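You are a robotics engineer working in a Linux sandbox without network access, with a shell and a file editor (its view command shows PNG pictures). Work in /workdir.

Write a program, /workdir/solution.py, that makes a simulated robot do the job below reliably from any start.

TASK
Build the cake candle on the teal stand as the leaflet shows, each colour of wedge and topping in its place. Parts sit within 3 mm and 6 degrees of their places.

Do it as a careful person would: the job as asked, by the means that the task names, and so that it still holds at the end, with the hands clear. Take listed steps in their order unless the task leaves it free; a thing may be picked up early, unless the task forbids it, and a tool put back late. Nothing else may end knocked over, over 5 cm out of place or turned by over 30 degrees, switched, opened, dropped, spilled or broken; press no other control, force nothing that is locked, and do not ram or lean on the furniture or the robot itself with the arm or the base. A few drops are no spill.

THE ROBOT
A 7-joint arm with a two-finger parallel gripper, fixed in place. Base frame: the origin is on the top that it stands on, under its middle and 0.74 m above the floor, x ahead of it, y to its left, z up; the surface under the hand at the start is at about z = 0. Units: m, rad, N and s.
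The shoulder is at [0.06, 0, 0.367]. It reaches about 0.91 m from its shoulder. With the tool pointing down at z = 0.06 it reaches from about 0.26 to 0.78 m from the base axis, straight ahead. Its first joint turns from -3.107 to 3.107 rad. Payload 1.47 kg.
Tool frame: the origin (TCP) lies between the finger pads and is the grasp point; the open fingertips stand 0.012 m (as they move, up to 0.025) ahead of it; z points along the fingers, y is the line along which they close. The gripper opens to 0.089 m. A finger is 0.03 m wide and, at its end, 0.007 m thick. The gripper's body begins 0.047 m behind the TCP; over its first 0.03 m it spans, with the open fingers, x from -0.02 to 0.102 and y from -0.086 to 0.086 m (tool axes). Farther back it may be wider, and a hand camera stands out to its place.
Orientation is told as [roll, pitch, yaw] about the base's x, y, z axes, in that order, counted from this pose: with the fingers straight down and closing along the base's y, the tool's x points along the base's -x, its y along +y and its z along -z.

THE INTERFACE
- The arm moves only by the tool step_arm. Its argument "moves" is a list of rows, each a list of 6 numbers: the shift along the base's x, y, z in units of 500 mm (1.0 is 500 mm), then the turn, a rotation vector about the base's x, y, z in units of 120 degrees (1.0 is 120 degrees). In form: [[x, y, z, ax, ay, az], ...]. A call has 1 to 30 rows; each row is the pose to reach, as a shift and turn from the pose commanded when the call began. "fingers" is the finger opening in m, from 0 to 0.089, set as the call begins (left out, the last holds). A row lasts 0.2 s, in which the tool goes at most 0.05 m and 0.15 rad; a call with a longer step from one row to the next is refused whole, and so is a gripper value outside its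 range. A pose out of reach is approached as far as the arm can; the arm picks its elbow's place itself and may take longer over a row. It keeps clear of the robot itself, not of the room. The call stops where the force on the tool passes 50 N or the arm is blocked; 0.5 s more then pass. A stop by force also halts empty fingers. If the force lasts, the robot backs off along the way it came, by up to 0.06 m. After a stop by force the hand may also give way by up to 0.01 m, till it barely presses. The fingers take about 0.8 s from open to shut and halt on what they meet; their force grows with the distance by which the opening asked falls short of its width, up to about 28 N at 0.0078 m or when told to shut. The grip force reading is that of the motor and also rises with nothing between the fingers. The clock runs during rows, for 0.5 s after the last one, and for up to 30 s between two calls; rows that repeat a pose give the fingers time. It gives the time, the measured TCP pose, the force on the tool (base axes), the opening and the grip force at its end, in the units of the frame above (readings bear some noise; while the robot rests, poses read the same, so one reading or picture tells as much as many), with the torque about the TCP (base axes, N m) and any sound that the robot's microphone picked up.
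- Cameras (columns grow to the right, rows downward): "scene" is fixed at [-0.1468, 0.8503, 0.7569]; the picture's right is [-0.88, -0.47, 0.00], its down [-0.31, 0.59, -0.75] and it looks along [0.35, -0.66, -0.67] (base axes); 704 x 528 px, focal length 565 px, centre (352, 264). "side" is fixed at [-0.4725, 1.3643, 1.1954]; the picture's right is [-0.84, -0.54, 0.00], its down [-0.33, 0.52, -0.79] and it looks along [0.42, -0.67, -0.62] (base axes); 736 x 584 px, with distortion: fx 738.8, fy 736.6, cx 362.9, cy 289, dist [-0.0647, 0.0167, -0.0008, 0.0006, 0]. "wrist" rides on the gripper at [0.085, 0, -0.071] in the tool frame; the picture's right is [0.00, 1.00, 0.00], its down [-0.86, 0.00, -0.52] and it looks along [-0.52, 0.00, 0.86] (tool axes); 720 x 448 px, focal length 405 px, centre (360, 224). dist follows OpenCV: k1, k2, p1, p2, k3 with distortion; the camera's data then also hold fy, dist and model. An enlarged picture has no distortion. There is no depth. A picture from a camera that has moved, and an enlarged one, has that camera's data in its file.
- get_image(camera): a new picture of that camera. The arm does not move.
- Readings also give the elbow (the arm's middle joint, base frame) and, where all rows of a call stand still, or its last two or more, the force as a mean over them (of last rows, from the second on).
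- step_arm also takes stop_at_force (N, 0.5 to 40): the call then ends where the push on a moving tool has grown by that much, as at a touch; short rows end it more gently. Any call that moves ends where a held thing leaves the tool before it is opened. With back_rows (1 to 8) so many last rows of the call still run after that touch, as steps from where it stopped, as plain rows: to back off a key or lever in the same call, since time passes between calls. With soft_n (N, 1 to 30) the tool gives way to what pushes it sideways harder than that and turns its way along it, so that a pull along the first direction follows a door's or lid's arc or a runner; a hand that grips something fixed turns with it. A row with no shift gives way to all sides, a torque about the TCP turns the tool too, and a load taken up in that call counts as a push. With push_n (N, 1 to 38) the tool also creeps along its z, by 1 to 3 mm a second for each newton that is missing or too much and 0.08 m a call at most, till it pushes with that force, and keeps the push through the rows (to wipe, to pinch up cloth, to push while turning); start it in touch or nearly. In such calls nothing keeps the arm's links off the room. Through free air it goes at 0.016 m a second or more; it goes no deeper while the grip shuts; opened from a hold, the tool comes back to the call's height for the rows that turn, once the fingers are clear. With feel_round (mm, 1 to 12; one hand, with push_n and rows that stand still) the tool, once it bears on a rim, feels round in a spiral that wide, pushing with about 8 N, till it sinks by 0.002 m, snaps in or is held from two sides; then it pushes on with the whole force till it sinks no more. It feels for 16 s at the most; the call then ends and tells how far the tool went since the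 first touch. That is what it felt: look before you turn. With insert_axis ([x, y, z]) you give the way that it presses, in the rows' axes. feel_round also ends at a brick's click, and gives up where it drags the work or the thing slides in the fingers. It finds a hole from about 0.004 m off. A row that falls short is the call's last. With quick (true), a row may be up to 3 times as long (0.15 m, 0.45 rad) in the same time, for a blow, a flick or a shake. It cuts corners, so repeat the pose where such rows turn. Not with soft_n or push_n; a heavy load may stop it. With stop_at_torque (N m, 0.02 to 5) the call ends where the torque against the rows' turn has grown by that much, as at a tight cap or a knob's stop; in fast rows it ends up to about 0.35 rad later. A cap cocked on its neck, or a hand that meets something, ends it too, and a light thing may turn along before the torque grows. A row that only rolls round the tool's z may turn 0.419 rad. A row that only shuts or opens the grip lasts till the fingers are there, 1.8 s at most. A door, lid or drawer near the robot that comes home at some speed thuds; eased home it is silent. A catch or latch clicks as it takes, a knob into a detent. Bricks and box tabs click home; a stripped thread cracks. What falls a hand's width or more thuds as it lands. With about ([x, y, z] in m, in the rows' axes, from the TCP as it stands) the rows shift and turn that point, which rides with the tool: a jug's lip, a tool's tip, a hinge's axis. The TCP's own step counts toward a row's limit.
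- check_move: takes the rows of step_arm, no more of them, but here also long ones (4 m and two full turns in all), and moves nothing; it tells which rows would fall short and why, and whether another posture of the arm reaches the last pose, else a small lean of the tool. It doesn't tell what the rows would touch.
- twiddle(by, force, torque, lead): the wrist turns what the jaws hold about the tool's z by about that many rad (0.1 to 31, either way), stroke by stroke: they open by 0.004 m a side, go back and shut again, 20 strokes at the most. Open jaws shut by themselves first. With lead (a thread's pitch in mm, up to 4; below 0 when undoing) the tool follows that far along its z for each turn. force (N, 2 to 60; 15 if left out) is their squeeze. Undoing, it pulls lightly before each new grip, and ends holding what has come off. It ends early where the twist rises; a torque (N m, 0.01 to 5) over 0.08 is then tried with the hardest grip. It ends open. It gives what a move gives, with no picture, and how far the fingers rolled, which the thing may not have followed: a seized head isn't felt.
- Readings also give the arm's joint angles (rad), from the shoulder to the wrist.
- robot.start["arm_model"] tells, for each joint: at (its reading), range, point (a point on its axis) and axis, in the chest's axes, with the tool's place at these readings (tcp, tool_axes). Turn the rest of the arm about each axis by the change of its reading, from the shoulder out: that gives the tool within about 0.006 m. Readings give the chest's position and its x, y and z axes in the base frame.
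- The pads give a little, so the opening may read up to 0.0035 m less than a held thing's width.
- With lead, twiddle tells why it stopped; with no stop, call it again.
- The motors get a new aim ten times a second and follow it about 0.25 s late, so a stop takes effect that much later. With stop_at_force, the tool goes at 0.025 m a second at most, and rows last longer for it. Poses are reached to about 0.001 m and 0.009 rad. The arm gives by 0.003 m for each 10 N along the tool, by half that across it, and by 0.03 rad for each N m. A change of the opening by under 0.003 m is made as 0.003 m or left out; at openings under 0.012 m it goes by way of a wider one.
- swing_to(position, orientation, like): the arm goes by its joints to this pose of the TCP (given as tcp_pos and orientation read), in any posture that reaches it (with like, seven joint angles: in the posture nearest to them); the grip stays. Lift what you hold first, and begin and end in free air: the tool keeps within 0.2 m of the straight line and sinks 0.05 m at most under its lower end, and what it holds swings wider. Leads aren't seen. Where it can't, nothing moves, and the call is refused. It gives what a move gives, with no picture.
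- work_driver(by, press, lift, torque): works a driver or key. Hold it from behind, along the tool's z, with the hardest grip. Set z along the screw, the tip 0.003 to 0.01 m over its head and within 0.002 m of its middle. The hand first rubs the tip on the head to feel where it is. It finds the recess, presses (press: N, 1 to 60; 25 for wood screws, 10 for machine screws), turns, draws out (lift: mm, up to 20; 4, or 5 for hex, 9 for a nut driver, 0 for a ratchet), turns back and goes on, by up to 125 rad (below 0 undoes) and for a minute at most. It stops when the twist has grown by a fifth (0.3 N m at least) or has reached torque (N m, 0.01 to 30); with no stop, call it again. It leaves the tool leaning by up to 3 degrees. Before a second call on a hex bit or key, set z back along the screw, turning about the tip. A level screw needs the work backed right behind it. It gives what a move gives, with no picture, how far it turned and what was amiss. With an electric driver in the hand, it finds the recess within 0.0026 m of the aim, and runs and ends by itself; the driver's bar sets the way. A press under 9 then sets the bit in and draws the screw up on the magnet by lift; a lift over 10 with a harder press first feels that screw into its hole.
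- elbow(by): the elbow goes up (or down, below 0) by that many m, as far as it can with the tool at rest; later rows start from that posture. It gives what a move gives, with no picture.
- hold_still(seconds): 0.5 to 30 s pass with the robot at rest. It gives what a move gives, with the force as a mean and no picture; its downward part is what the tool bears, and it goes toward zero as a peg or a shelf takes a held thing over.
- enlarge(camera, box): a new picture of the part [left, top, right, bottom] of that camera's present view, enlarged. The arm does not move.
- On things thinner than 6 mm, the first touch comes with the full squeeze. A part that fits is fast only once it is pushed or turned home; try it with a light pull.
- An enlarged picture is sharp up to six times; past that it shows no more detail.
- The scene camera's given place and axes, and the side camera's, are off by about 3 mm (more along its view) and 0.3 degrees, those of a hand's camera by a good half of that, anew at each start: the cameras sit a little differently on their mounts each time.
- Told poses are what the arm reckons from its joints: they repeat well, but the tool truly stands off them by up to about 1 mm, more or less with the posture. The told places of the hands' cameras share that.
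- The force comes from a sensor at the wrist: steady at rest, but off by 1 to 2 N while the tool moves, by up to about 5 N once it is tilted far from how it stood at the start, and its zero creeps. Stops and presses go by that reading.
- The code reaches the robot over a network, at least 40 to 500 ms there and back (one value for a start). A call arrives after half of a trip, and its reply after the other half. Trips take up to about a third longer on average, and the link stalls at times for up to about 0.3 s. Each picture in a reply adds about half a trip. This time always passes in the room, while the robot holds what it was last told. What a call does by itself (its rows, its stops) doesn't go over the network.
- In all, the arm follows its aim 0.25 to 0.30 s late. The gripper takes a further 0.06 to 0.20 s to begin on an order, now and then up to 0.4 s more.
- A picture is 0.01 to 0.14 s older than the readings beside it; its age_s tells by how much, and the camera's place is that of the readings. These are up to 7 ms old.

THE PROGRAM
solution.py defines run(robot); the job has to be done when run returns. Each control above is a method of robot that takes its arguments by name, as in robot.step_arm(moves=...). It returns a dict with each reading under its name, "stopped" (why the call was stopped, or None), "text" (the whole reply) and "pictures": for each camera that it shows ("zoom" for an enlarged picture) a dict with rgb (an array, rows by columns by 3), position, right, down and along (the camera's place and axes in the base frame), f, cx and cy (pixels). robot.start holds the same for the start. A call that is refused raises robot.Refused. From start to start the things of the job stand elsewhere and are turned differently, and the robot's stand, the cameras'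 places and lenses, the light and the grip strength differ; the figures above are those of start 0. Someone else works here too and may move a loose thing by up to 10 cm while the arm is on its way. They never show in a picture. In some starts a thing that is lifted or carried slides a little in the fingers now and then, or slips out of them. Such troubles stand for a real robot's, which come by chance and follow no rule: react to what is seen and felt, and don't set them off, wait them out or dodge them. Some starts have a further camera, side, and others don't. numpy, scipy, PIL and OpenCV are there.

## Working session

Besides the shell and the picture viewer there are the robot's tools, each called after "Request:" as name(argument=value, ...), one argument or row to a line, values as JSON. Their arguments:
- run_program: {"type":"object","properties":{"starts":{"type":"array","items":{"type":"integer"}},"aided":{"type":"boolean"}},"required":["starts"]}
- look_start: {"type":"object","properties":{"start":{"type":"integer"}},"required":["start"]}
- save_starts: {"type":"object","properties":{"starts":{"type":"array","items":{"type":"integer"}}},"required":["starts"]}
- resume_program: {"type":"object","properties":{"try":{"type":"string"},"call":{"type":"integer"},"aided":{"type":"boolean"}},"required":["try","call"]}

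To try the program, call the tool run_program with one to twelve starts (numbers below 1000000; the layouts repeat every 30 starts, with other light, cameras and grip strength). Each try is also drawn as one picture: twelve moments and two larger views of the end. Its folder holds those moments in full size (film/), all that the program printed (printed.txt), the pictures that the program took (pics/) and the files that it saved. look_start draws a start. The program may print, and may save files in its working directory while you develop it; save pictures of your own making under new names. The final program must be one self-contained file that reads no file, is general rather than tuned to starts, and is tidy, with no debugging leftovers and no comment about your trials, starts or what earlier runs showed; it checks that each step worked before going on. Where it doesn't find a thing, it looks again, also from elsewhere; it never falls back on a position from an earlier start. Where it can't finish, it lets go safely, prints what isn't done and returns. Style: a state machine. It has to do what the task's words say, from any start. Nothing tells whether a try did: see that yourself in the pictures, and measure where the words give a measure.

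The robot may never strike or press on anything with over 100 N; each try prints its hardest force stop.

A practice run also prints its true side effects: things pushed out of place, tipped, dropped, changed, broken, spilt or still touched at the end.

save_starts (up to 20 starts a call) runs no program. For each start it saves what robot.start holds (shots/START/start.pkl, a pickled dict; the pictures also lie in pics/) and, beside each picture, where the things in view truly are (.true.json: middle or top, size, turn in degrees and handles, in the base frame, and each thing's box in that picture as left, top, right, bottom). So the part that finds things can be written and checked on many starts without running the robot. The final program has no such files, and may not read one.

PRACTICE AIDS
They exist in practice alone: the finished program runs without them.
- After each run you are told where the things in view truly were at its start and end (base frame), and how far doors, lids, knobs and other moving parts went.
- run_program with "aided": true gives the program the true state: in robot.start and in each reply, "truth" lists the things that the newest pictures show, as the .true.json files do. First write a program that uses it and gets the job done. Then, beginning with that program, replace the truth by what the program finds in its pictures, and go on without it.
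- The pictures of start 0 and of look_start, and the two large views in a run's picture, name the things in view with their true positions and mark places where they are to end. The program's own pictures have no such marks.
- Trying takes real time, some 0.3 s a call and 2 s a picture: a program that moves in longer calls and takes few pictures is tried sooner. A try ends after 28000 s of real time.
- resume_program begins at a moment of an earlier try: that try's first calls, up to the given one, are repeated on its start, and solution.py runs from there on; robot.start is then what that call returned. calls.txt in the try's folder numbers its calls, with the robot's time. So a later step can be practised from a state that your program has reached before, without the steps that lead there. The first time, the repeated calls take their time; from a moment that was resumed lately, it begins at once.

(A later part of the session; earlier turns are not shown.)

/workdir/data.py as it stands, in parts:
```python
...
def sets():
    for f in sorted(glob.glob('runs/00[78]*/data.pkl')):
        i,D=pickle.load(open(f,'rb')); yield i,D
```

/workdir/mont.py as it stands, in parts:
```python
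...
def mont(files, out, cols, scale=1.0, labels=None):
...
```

View /workdir/tmp/a.png

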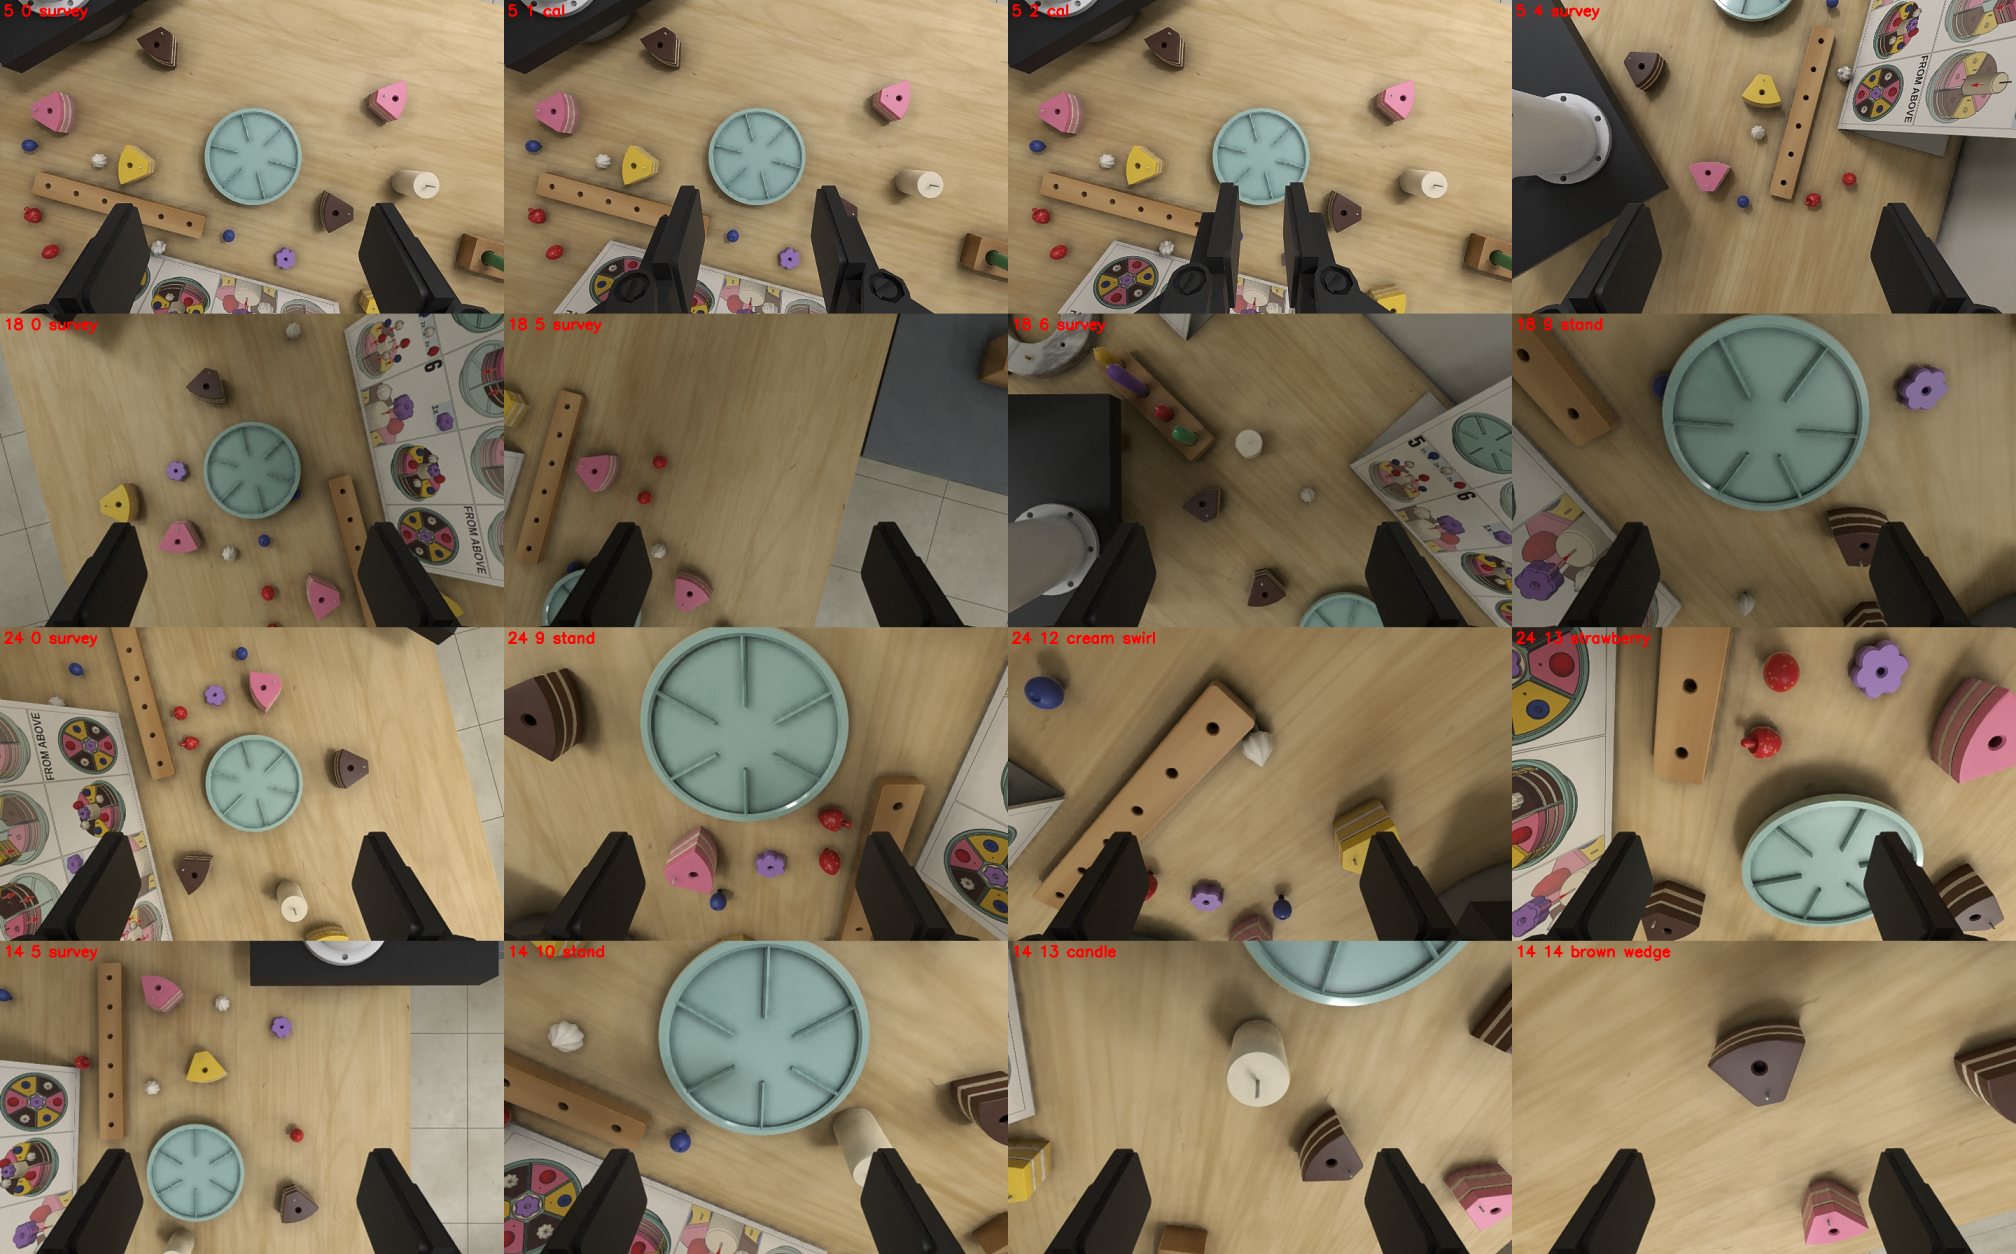

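```bash
cd /workdir && ls && cat src/m1_shapes.py src/m2_arm.py
```

```text
base0.py
colstat.py
data.py
exp1.py
exp2.py
exp3.py
geo.py
handview.py
layouts.py
leaf.py
mkexp.py
mont.py
pics
plotlay.py
runs
shots
solution.py
src
start0
tmp
truth.py
v2.py
"""Build the wax cake candle on its stand.

The program is a state machine (class Job).  It finds the parts with the wrist
camera by fitting their shapes to the pictures, plans each transfer against a
model of the hand, the arm and the table, and looks at every part again before
it is gripped, before it is set down and after it is let go.
Lengths are metres, angles radians, poses 4 x 4 matrices in the base frame.
"""
import itertools
from dataclasses import dataclass

import cv2
import numpy as np
from scipy import ndimage
from scipy.spatial import ConvexHull
from scipy.spatial.transform import Rotation

MM = 0.001
DEG = np.pi / 180
EX, EY, EZ = np.eye(3)


# ---------------------------------------------------------------- geometry

def turn(vector):
    """Rotation matrices from rotation vectors."""
    return Rotation.from_rotvec(vector).as_matrix()


def turn_vector(matrix):
    return Rotation.from_matrix(matrix).as_rotvec()


def pose(position=(0, 0, 0), rotation=None):
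    result = np.eye(4)
    result[:3, 3] = position
    if rotation is not None:
        result[:3, :3] = rotation
    return result


def flat_pose(x, y, z, yaw):
    return pose((x, y, z), turn(yaw * EZ))


def shifted(poses, shift):
    result = np.array(poses)
    result[..., :3, 3] += shift
    return result


def place(poses, points):
    """Points given in the frame of one or many poses, in the outer frame."""
    points = np.asarray(points, float)
    if points.ndim == 1:
        return poses[..., :3, :3] @ points + poses[..., :3, 3]
    return points @ np.swapaxes(poses[..., :3, :3], -1, -2) + poses[..., None, :3, 3]


def norm(vectors):
    return np.linalg.norm(vectors, axis=-1)


def unit(vectors):
    return vectors / np.maximum(norm(vectors), 1e-12)[..., None]


def heading(angle):
    return np.array([np.cos(angle), np.sin(angle), 0.0])


def bearing(vector):
    return np.arctan2(vector[..., 1], vector[..., 0])


def wrap(angle, period=2 * np.pi):
    return (angle + period / 2) % period - period / 2


def yaw_of(frame):
    return bearing(frame[..., :3, 0])


def tilt_of(frame):
    return np.arccos(np.clip(frame[..., 2, 2], -1, 1))


def box(xs, ys, zs):
    """Corners of a box given in millimetres."""
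    return np.array(list(itertools.product(xs, ys, zs)), float) * MM


def prism(outline, low, high):
    """Corners of an upright prism given in millimetres."""
    return np.array([(x, y, z) for z in (low, high) for x, y in outline]) * MM


def lathe(profile, sides=20, centre=(0, 0)):
    """Corners of a turned shape from (height, radius) pairs in millimetres."""
    angles = np.arange(sides) * 2 * np.pi / sides
    return np.array([(centre[0] + r * np.cos(a), centre[1] + r * np.sin(a), z)
                     for z, r in profile for a in angles]) * MM


# ---------------------------------------------------------------- the kit

@dataclass(eq=False)
class Kind:
    """A sort of part.  Its frame has z up its axis and the origin at its foot."""
    name: str
    family: str
    colour: str
    solids: list    # convex pieces, for collisions and for hiding other things
    painted: list   # convex pieces whose outline has the part's colour
    middle: float   # height of the middle of its body
    rests: tuple    # rotation vectors of the ways it can rest on a table
    count: int


WEDGE_OUTLINE = [(-23.8, -9.5), (-23.8, 9.5), (-22.0, 11.3)] + [
    (71 * np.cos(a) - 46.8, 71 * np.sin(a)) for a in np.linspace(27.6, -27.6, 9) * DEG
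] + [(-22.0, -11.3)]
WEDGE_HEIGHT = 40 * MM
WEDGE_HOLE = np.array([6.0, 0, 40]) * MM
WEDGE_SOLIDS = [prism(WEDGE_OUTLINE, 0, 40), lathe([(40, 1.2), (47, 1.2)], 6, (-14.5, 0))]
WEDGE_RESTS = ((0, 0, 0), 90 * DEG * heading(30 * DEG), -90 * DEG * heading(-30 * DEG),
               90 * DEG * EY, -90 * DEG * EY, 169.5 * DEG * EY)
PEG_LENGTH = 8.9 * MM
PEG = lathe([(0, 2.5), (1, 3.4), (9.5, 3.4)], 12)
STRAWBERRY = lathe([(8.9, 7.5), (11, 10), (15, 11.3), (19, 11.3), (24.2, 10.4), (28.7, 8.3),
                    (32.2, 5.8), (34.4, 3), (35, 1)])
BLUEBERRY = lathe([(8.8, 5), (9.8, 7), (12, 8.8), (15, 9.9), (17.8, 10.2), (20.6, 9.9),
                   (23.6, 8.6), (26.4, 6), (27.4, 3.5)])
SWIRL = lathe([(8.8, 9.2), (12.6, 11.6), (19.6, 10.5), (24.6, 7.5), (29, 3.9), (33, 1)], 16)
CANDLE_HEIGHT = 72 * MM
CANDLE = lathe([(0, 20), (1.5, 21), (70.5, 21), (72, 20)], 28)
WICK = lathe([(72, 1.3), (90, 1.3)], 6)
PETALS = [lathe([(0, 7.5), (11.8, 7.5), (13, 6.3)], 14, 10 * heading(k * 60 * DEG)[:2])
          for k in range(6)]
FLOWER_HEART = lathe([(0, 12), (13, 12)], 6)


def tilts(*degrees):
    return tuple(d * DEG * EY for d in degrees)


def wedge_kind(colour):
    return Kind(colour + " wedge", "wedge", colour, WEDGE_SOLIDS,
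                [prism(WEDGE_OUTLINE, 29, 40)], 20 * MM, WEDGE_RESTS, 2)


def topping_kind(name, colour, body, rests):
    return Kind(name, "topping", colour, [body, PEG], [body, PEG], 17.5 * MM, rests, 2)


KINDS = {kind.name: kind for kind in (
    wedge_kind("pink"), wedge_kind("brown"), wedge_kind("yellow"),
    Kind("candle", "candle", "white", [CANDLE, WICK], [CANDLE], 36 * MM, tilts(0, 90), 1),
    topping_kind("strawberry", "red", STRAWBERRY, tilts(0, 122)),
    topping_kind("blueberry", "blue", BLUEBERRY, tilts(0, 82, 127)),
    topping_kind("cream swirl", "white", SWIRL, tilts(0, 53, 128)),
    Kind("flower", "flower", "purple", [np.vstack(PETALS)], PETALS + [FLOWER_HEART],
         6.5 * MM, tilts(0), 1),
)}


# ---------------------------------------------------------------- the arm

TOOL_DOWN = np.diag([-1.0, 1.0, -1.0])
FULLY_OPEN = 0.089


class Kinematics:
    """Forward and inverse kinematics for many postures at once."""

    def __init__(self, start):
        model = start["arm_model"]
        chest = pose(start["chest position"], np.array(start["chest axes"]).T)
        self.at = np.array(model["at"])
        self.limits = np.array(model["range"])
        self.points = place(chest, model["point"])
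        self.axes = unit(np.array(model["axis"]) @ chest[:3, :3].T)
        self.tool = chest @ pose(model["tcp"], np.array(model["tool_axes"]).T)
        self.shoulder = self.points[1]

    def forward(self, joints):
        """Tool poses, and a point and the direction of each joint's axis."""
        count = len(joints)
        link = np.tile(np.eye(4), (count, 1, 1))
        points, axes = np.empty((2, count, 7, 3))
        for j in range(7):
            points[:, j] = place(link, self.points[j])
            axes[:, j] = link[:, :3, :3] @ self.axes[j]
            spin = turn((joints[:, j, None] - self.at[j]) * self.axes[j])
            link[:, :3, :3] = link[:, :3, :3] @ spin
            link[:, :3, 3] = points[:, j] - link[:, :3, :3] @ self.points[j]
        return link @ self.tool, points, axes

    def solve(self, goals, seeds=None):
        """Elbow-up postures for tool poses, and which of them reach their pose."""
        if seeds is None:
            joints = np.tile([0, 0.6, 0, 1.9, 0, 0.7, 0], (len(goals), 1))
            joints[:, 0] = bearing(place(goals, (0, 0, -0.25)) - self.shoulder)
            rest = np.swapaxes(self.forward(joints)[0][:, :3, :3], 1, 2) @ goals[:, :3, :3]
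            joints[:, 6] = np.arctan2(rest[:, 1, 0] - rest[:, 0, 1], rest[:, 0, 0] + rest[:, 1, 1])
        else:
            joints = np.array(seeds)
        low, high = self.limits[:6].T + [[0.1], [-0.1]]
        low[3] = 0.45
        upright = np.array([0, 0, 1, 0, 0.15, 0, 0])
        for pull in [3e-3] * 6 + [3e-4] * 6 + [1e-5] * 4:
            tool, points, axes = self.forward(joints)
            error = np.hstack([goals[:, :3, 3] - tool[:, :3, 3], 0.3 * turn_vector(
                goals[:, :3, :3] @ np.swapaxes(tool[:, :3, :3], 1, 2))])
            slopes = np.concatenate([np.cross(axes, tool[:, None, :3, 3] - points), 0.3 * axes], 2)
            normal = slopes @ np.swapaxes(slopes, 1, 2) + np.diag(pull * (upright + 0.3))
            push = slopes @ error[..., None] - (pull * upright * joints)[..., None]
            step = np.linalg.solve(normal, push)[..., 0]
            joints += step / np.maximum(np.abs(step).max(1, keepdims=True) / 0.5, 1)
            joints[:, :6] = np.clip(joints[:, :6], low, high)
        if seeds is None:
            joints[:, 6] = wrap(joints[:, 6])
        good = (norm(error) < 1.5 * MM) & (np.abs(joints[:, 6]) < self.limits[6, 1] - 0.15)
        return joints, good & (joints[:, 5] > -1.2) & (joints[:, 5] < 2.4)


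class Arm:
    """Moves the robot and keeps its latest readings."""

    def __init__(self, robot):
        self.robot = robot
        self._read(robot.start)
        self.aim = self.tool.copy()

    def _read(self, reply):
        rotation = Rotation.from_euler("xyz", reply["orientation"]).as_matrix() @ TOOL_DOWN
        self.tool = pose(reply["tcp_pos"], rotation)
        self.joints = np.array(reply["joint angles"])
        self.opening = reply["opening"]
        self.force = np.array(reply["wrist_force"])
        self.stopped = reply["stopped"]

    def _arrive(self, reply, goal):
        self._read(reply)
        arrived = not self.stopped and norm(self.tool[:3, 3] - goal[:3, 3]) < 4 * MM
        self.aim = goal.copy() if arrived else self.tool.copy()
        return arrived

    def swing(self, goal, joints):
        """Go by the joints to a pose; tells whether the tool got there."""
        angles = Rotation.from_matrix(goal[:3, :3] @ TOOL_DOWN).as_euler("xyz")
        try:
            reply = self.robot.swing_to(position=goal[:3, 3].tolist(),
                                        orientation=angles.tolist(), like=joints.tolist())
        except self.robot.Refused as refusal:
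            print("swing refused:", refusal)
            return False
        return self._arrive(reply, goal)

    def slide(self, goal, speed=0.1, rests=0, **options):
        """Go straight to a pose; tells whether the tool got there."""
        shift = goal[:3, 3] - self.aim[:3, 3]
        spin = turn_vector(goal[:3, :3] @ self.aim[:3, :3].T)
        count = int(np.clip(np.ceil(max(norm(shift) / (0.2 * speed), norm(spin) / 0.1)),
                            1, 30 - rests))
        whole = np.r_[shift / 0.5, spin / (120 * DEG)]
        rows = [(whole * min(k / count, 1)).tolist() for k in range(1, count + rests + 1)]
        return self._arrive(self.robot.step_arm(moves=rows, **options), goal)

    def fingers(self, opening):
        return self.slide(self.aim, rests=2, fingers=float(np.clip(opening, 0, FULLY_OPEN)))
```

```bash
cd /workdir && cat truth.py layouts.py geo.py mont.py data.py mkexp.py exp3.py; ls runs shots | head -80
```

```text
import json,glob,pickle,numpy as np
def things(i):
    out=[]
    for f in sorted(glob.glob(f'shots/{i}/pics/*.true.json')):
        for t in json.load(open(f))['things']:
            if not any(t['name']==o['name'] and t['centre']==o['centre'] for o in out): out.append(t)
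    return out
def start(i): return pickle.load(open(f'shots/{i}/start.pkl','rb'))
from truth import *
import sys
sys.path.insert(0,'src')
from m1_shapes import *
NAME={'pink wax cake wedge':'pink wedge','brown wax cake wedge':'brown wedge','yellow wax cake wedge':'yellow wedge','wax strawberry':'strawberry','wax blueberry':'blueberry','wax cream swirl':'cream swirl','cream centre candle':'candle','purple wax flower':'flower'}
def layout(i):
    T=things(i%30); out={'parts':[]}
    for t in T:
        if t['name'] in NAME: out['parts'].append((NAME[t['name']],np.array(t['centre']),t['yaw']*DEG,t['tilt'],t['size'][2]))
        elif 'stand' in t['name']: out['stand']=flat_pose(*t['centre'][:2],0,t['yaw']*DEG)
        elif 'rack' in t['name']: out['rack']=flat_pose(*t['centre'][:2],0,t['yaw']*DEG)
        elif 'leaflet' in t['name']: out['leaflet']=flat_pose(*t['centre'][:2],0,t['yaw']*DEG)
    off=pose((0.2,0.14,0))
    if 'stand' not in out and 'rack' in out: out['stand']=out['rack']@np.linalg.inv(off)
    if 'rack' not in out: out['rack']=out['stand']@off
    return out
import numpy as np, json, cv2
def cam(p):
    if isinstance(p,str):
        d=json.load(open(p.replace('.png','.json'))); d['rgb']=cv2.imread(p.replace('.json','.png'))[:,:,::-1].copy(); p=d
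    return {k:(np.array(v,float) if k in('position','right','down','along') else v) for k,v in p.items()}
def proj(c,P):
    d=np.asarray(P,float)-c['position']; z=d@c['along']
    return np.stack([c['cx']+c['f']*(d@c['right'])/z,c['cy']+c['f']*(d@c['down'])/z],-1)
def ray(c,uv):
    uv=np.asarray(uv,float)
    d=c['along']+((uv[...,0:1]-c['cx'])/c['f'])*c['right']+((uv[...,1:2]-c['cy'])/c['f'])*c['down']
    return d/np.linalg.norm(d,axis=-1,keepdims=True)
def onz(c,uv,z):
    d=ray(c,uv); return c['position']+d*((z-c['position'][2])/d[...,2:3])
def tri(obs):
    A=np.zeros((3,3));b=np.zeros(3)
    for c,uv in obs:
        d=ray(c,uv);M=np.eye(3)-np.outer(d,d);A+=M;b+=M@c['position']
    return np.linalg.solve(A,b)
def ortho(c,z,x0,x1,y0,y1,res):
    xs=np.arange(x0,x1,res); ys=np.arange(y1,y0,-res)
    X,Y=np.meshgrid(xs,ys); uv=proj(c,np.stack([X,Y,np.full_like(X,z)],-1)).astype(np.float32)-0.5
    return cv2.remap(c['rgb'][:,:,::-1].copy(),uv[...,0],uv[...,1],cv2.INTER_CUBIC)
import sys, cv2, numpy as np
def mont(files, out, cols, scale=1.0, labels=None):
    ims=[cv2.imread(f) if isinstance(f,str) else f for f in files]
    h=max(i.shape[0] for i in ims); w=max(i.shape[1] for i in ims)
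    rows=(len(ims)+cols-1)//cols
    M=np.zeros((rows*h,cols*w,3),np.uint8)
    for k,i in enumerate(ims):
        i=i.copy()
        if labels: cv2.putText(i,str(labels[k]),(5,22),0,0.7,(0,0,255),2)
        M[k//cols*h:k//cols*h+i.shape[0],k%cols*w:k%cols*w+i.shape[1]]=i
    if scale!=1: M=cv2.resize(M,None,fx=scale,fy=scale,interpolation=cv2.INTER_AREA if scale<1 else cv2.INTER_CUBIC)
    cv2.imwrite(out,M)
import pickle,glob
from layouts import *
from mont import mont
def sets():
    for f in sorted(glob.glob('runs/00[78]*/data.pkl')):
        i,D=pickle.load(open(f,'rb')); yield i,D
import sys
from layouts import *
LAY=[]
for i in range(30):
    l=layout(i); LAY.append("dict(i=%d,tcp=np.array(%s),stand=np.array(%s),parts=[%s])"%(i,start(i)['tcp_pos'],l['stand'].round(5).tolist(),','.join("(%r,np.array(%s),%.4f,%d)"%(p[0],p[1].tolist(),p[2],p[3]) for p in l['parts'])))
open('solution.py','w').write(''.join(open(f).read() for f in sys.argv[1:-1])+'\nLAY=['+',\n'.join(LAY)+']\n'+open(sys.argv[-1]).read())
import pickle, time
def run(robot):
    print=lambda *a:None
    arm=Arm(robot); K=Kinematics(robot.start)
    tcp=np.array(robot.start['tcp_pos'])
    L=min(LAY,key=lambda l:norm(l['tcp']-tcp)+sum(min(norm(np.array(t['centre'])-p[1]) for p in l['parts']) for t in robot.start['truth'] if 'wax' in t['name']))
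    S=L['stand']; D=[]
    CAM=pose((.085,0,-.071),np.array([[0,1,0],[-.856,0,-.517],[-.517,0,.856]]).T)
    def shot(tag):
        r=robot.get_image(camera='wrist'); p=r['pictures']['wrist']
        D.append(dict(tag=tag,pic=p,tool=arm.tool.copy(),opening=arm.opening,truth=r['truth']))
    def goto(cands):
        cands=np.array(cands); q,ok=K.solve(cands)
        if not ok.any(): print('no ik'); return False
        cost=np.where(ok,np.abs(q-arm.joints).max(1),99); i=cost.argmin()
        q0=arm.joints.copy(); t0=robot.hold_still(seconds=0.5)['clock'] if len(D)<4 else None
        r=arm.swing(cands[i],q[i])
        print('swing',r,arm.stopped,'dq %.2f'%np.abs(q[i]-q0).max(),'qerr',np.round(arm.joints-q[i],2),'q',np.round(q[i],2),'err',np.round((arm.tool-cands[i])[:3,3]*1000,1),np.round(turn_vector(arm.tool[:3,:3]@cands[i][:3,:3].T)*1000), (robot.hold_still(seconds=0.5)['clock']-t0) if t0 is not None else '')
        return r
    arm.slide(shifted(arm.aim,(0,0,0.38-arm.aim[2,3])))
    down=np.diag([1.,-1,-1])
    for u,v in((0,0),(.3,.05),(.3,-.2),(-.3,-.15),(-.3,.1),(0,-.2)):
        c=place(S,(u,v,0.5))
        if norm(c[:2]-[.06,0])<0.28: c[:2]=[.06,0]+unit(c[:2]-[.06,0])*0.28
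        cands=[pose(c,turn(a*EZ)@down)@np.linalg.inv(CAM) for a in np.arange(12)*30*DEG]
        cands=[T for T in cands if place(np.linalg.inv(S),place(T,(0,0,-.25)))[1]<0.2]
        if goto(cands): shot('survey')
        if (u,v)==(0,0):
            for w in(0.048,0.02): arm.fingers(w); shot('cal')
            arm.fingers(0.089)
            D.append(dict(tag='scene',pic=robot.get_image(camera='scene')['pictures']['scene'],joints=arm.joints))
    Si=np.linalg.inv(S)
    for k,a in enumerate((0.3,2.4,4.5)):
        R=turn((a+yaw_of(S))*EZ)@TOOL_DOWN
        if goto([pose(place(S,(0,0,0.17))+R@[.0,0,0],turn(d*EZ)@R) for d in(0,.3,-.3)]): shot('stand')
        if k==0:
            goal=shifted(arm.aim,(0.003,0.002,-0.03)); arm.slide(goal,0.05)
            for n in range(3):
                e=goal[:3,3]-arm.tool[:3,3]; r=turn_vector(goal[:3,:3]@arm.tool[:3,:3].T); print('corr',np.round(e*1000,1),np.round(r*1000))
                arm.slide(pose(arm.aim[:3,3]+e,turn(r)@arm.aim[:3,:3]),rests=1)
    todo=[p for p in L['parts'] if place(Si,p[1])[1]<0.17 and 0.25<norm(p[1][:2]-[.06,0])<0.7]
    todo.sort(key=lambda p:bearing(p[1]-[.06,0,0]))
    rs=np.random.RandomState(len(todo))
    for p in todo:
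        if p[3]<5 and p[0] not in('candle','cream swirl') and rs.rand()<0.5: continue
        z=0.14 if p[0]!='candle' else 0.16
        cands=[pose([p[1][0],p[1][1],z],turn(a*EZ)@TOOL_DOWN) for a in rs.rand(8)*6.28]
        cands=[T for T in cands if place(Si,place(T,(0.11,0,0)))[1]<0.22 and norm(place(T,(0.11,0,0))[:2]-[.06,0])>0.2]
        if cands and goto(cands): shot(p[0])
    pickle.dump((L['i'],D),open('data.pkl','wb'))
runs:
003_start0
004_start0
005_start1
006_start1
007_start31
008_start35
008_start37
008_start40
008_start44
008_start46
008_start48
008_start49
008_start54

shots:
0
1
10
11
12
13
14
15
16
17
18
19
2
20
21
22
23
24
25
26
27
28
29
3
4
5
6
7
8
9
```

View /workdir/start0/pics/000_scene.png

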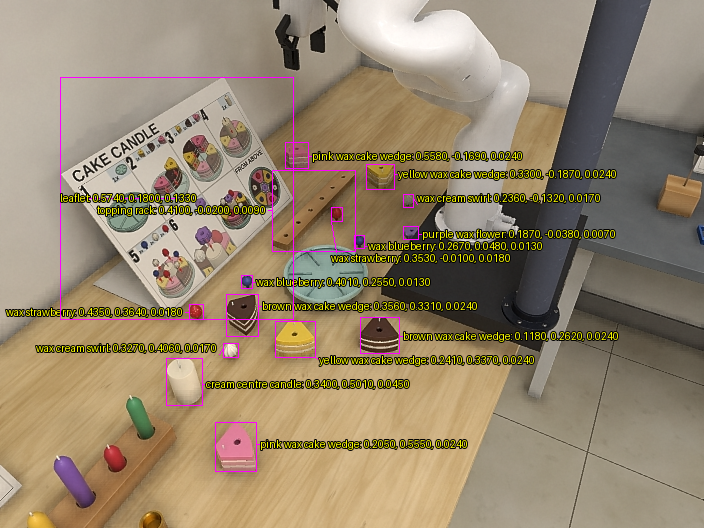

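```bash
cd /workdir && cat > tmp/a.py <<'E'
import sys; sys.path.insert(0,'.')
from data import *
import cv2
ims=[];lab=[]
for i,D in sets():
    print(i,[d['tag'] for d in D])
    if i in(1,5):
        for d in D:
            if d['tag']=='survey': ims.append(d['pic']['rgb'][:,:,::-1]); lab.append(i)
mont(ims,'tmp/a.png',3,0.8,lab)
print(D[0]['truth'][:3]); print(D[0]['pic'].keys())
E
python3 tmp/a.py
```

```text
1 ['survey', 'cal', 'cal', 'scene', 'survey', 'survey', 'survey', 'survey', 'survey', 'stand', 'stand', 'stand', 'brown wedge', 'strawberry', 'flower', 'pink wedge', 'cream swirl']
5 ['survey', 'cal', 'cal', 'scene', 'survey', 'survey', 'survey', 'survey', 'survey', 'stand', 'stand', 'stand', 'blueberry', 'cream swirl', 'yellow wedge', 'flower', 'candle', 'pink wedge']
7 ['survey', 'cal', 'cal', 'scene', 'survey', 'survey', 'survey', 'survey', 'survey', 'stand', 'stand', 'stand', 'blueberry', 'flower', 'cream swirl', 'candle']
10 ['survey', 'cal', 'cal', 'scene', 'survey', 'survey', 'survey', 'survey', 'survey', 'stand', 'stand', 'stand', 'flower', 'cream swirl', 'blueberry', 'brown wedge', 'candle', 'cream swirl', 'pink wedge', 'brown wedge']
14 ['survey', 'cal', 'cal', 'scene', 'survey', 'survey', 'survey', 'survey', 'survey', 'stand', 'stand', 'stand', 'cream swirl', 'candle', 'brown wedge', 'strawberry', 'brown wedge', 'pink wedge']
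16 ['survey', 'cal', 'cal', 'scene', 'survey', 'survey', 'survey', 'survey', 'survey', 'stand', 'stand', 'stand', 'blueberry', 'strawberry', 'pink wedge', 'pink wedge']
18 ['survey', 'cal', 'cal', 'scene', 'survey', 'survey', 'survey', 'survey', 'stand', 'stand', 'stand', 'yellow wedge', 'flower', 'cream swirl', 'strawberry', 'blueberry', 'brown wedge', 'cream swirl', 'candle']
19 ['survey', 'cal', 'cal', 'scene', 'survey', 'survey', 'survey', 'survey', 'survey', 'stand', 'stand', 'stand', 'strawberry', 'strawberry', 'cream swirl', 'brown wedge']
24 ['survey', 'cal', 'cal', 'scene', 'survey', 'survey', 'survey', 'survey', 'survey', 'stand', 'stand', 'stand', 'cream swirl', 'strawberry', 'pink wedge', 'candle', 'yellow wedge']
[{'name': 'pink wax cake wedge', 'centre': [0.786, 0.186, 0.024], 'size': [0.048, 0.066, 0.047], 'yaw': 20.0, 'tilt': 0, 'foot_top_z': [0.0, 0.047]}, {'name': 'wax strawberry', 'centre': [0.419, -0.09, 0.018], 'size': [0.023, 0.022, 0.035], 'yaw': -94.0, 'tilt': 0, 'foot_top_z': [0.0, 0.035]}, {'name': 'brown wax cake wedge', 'centre': [0.357, 0.206, 0.024], 'size': [0.048, 0.066, 0.047], 'yaw': -55.0, 'tilt': 0, 'foot_top_z': [0.0, 0.047]}]
dict_keys(['position', 'right', 'down', 'along', 'f', 'cx', 'cy', 'age_s', 'rgb'])
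```

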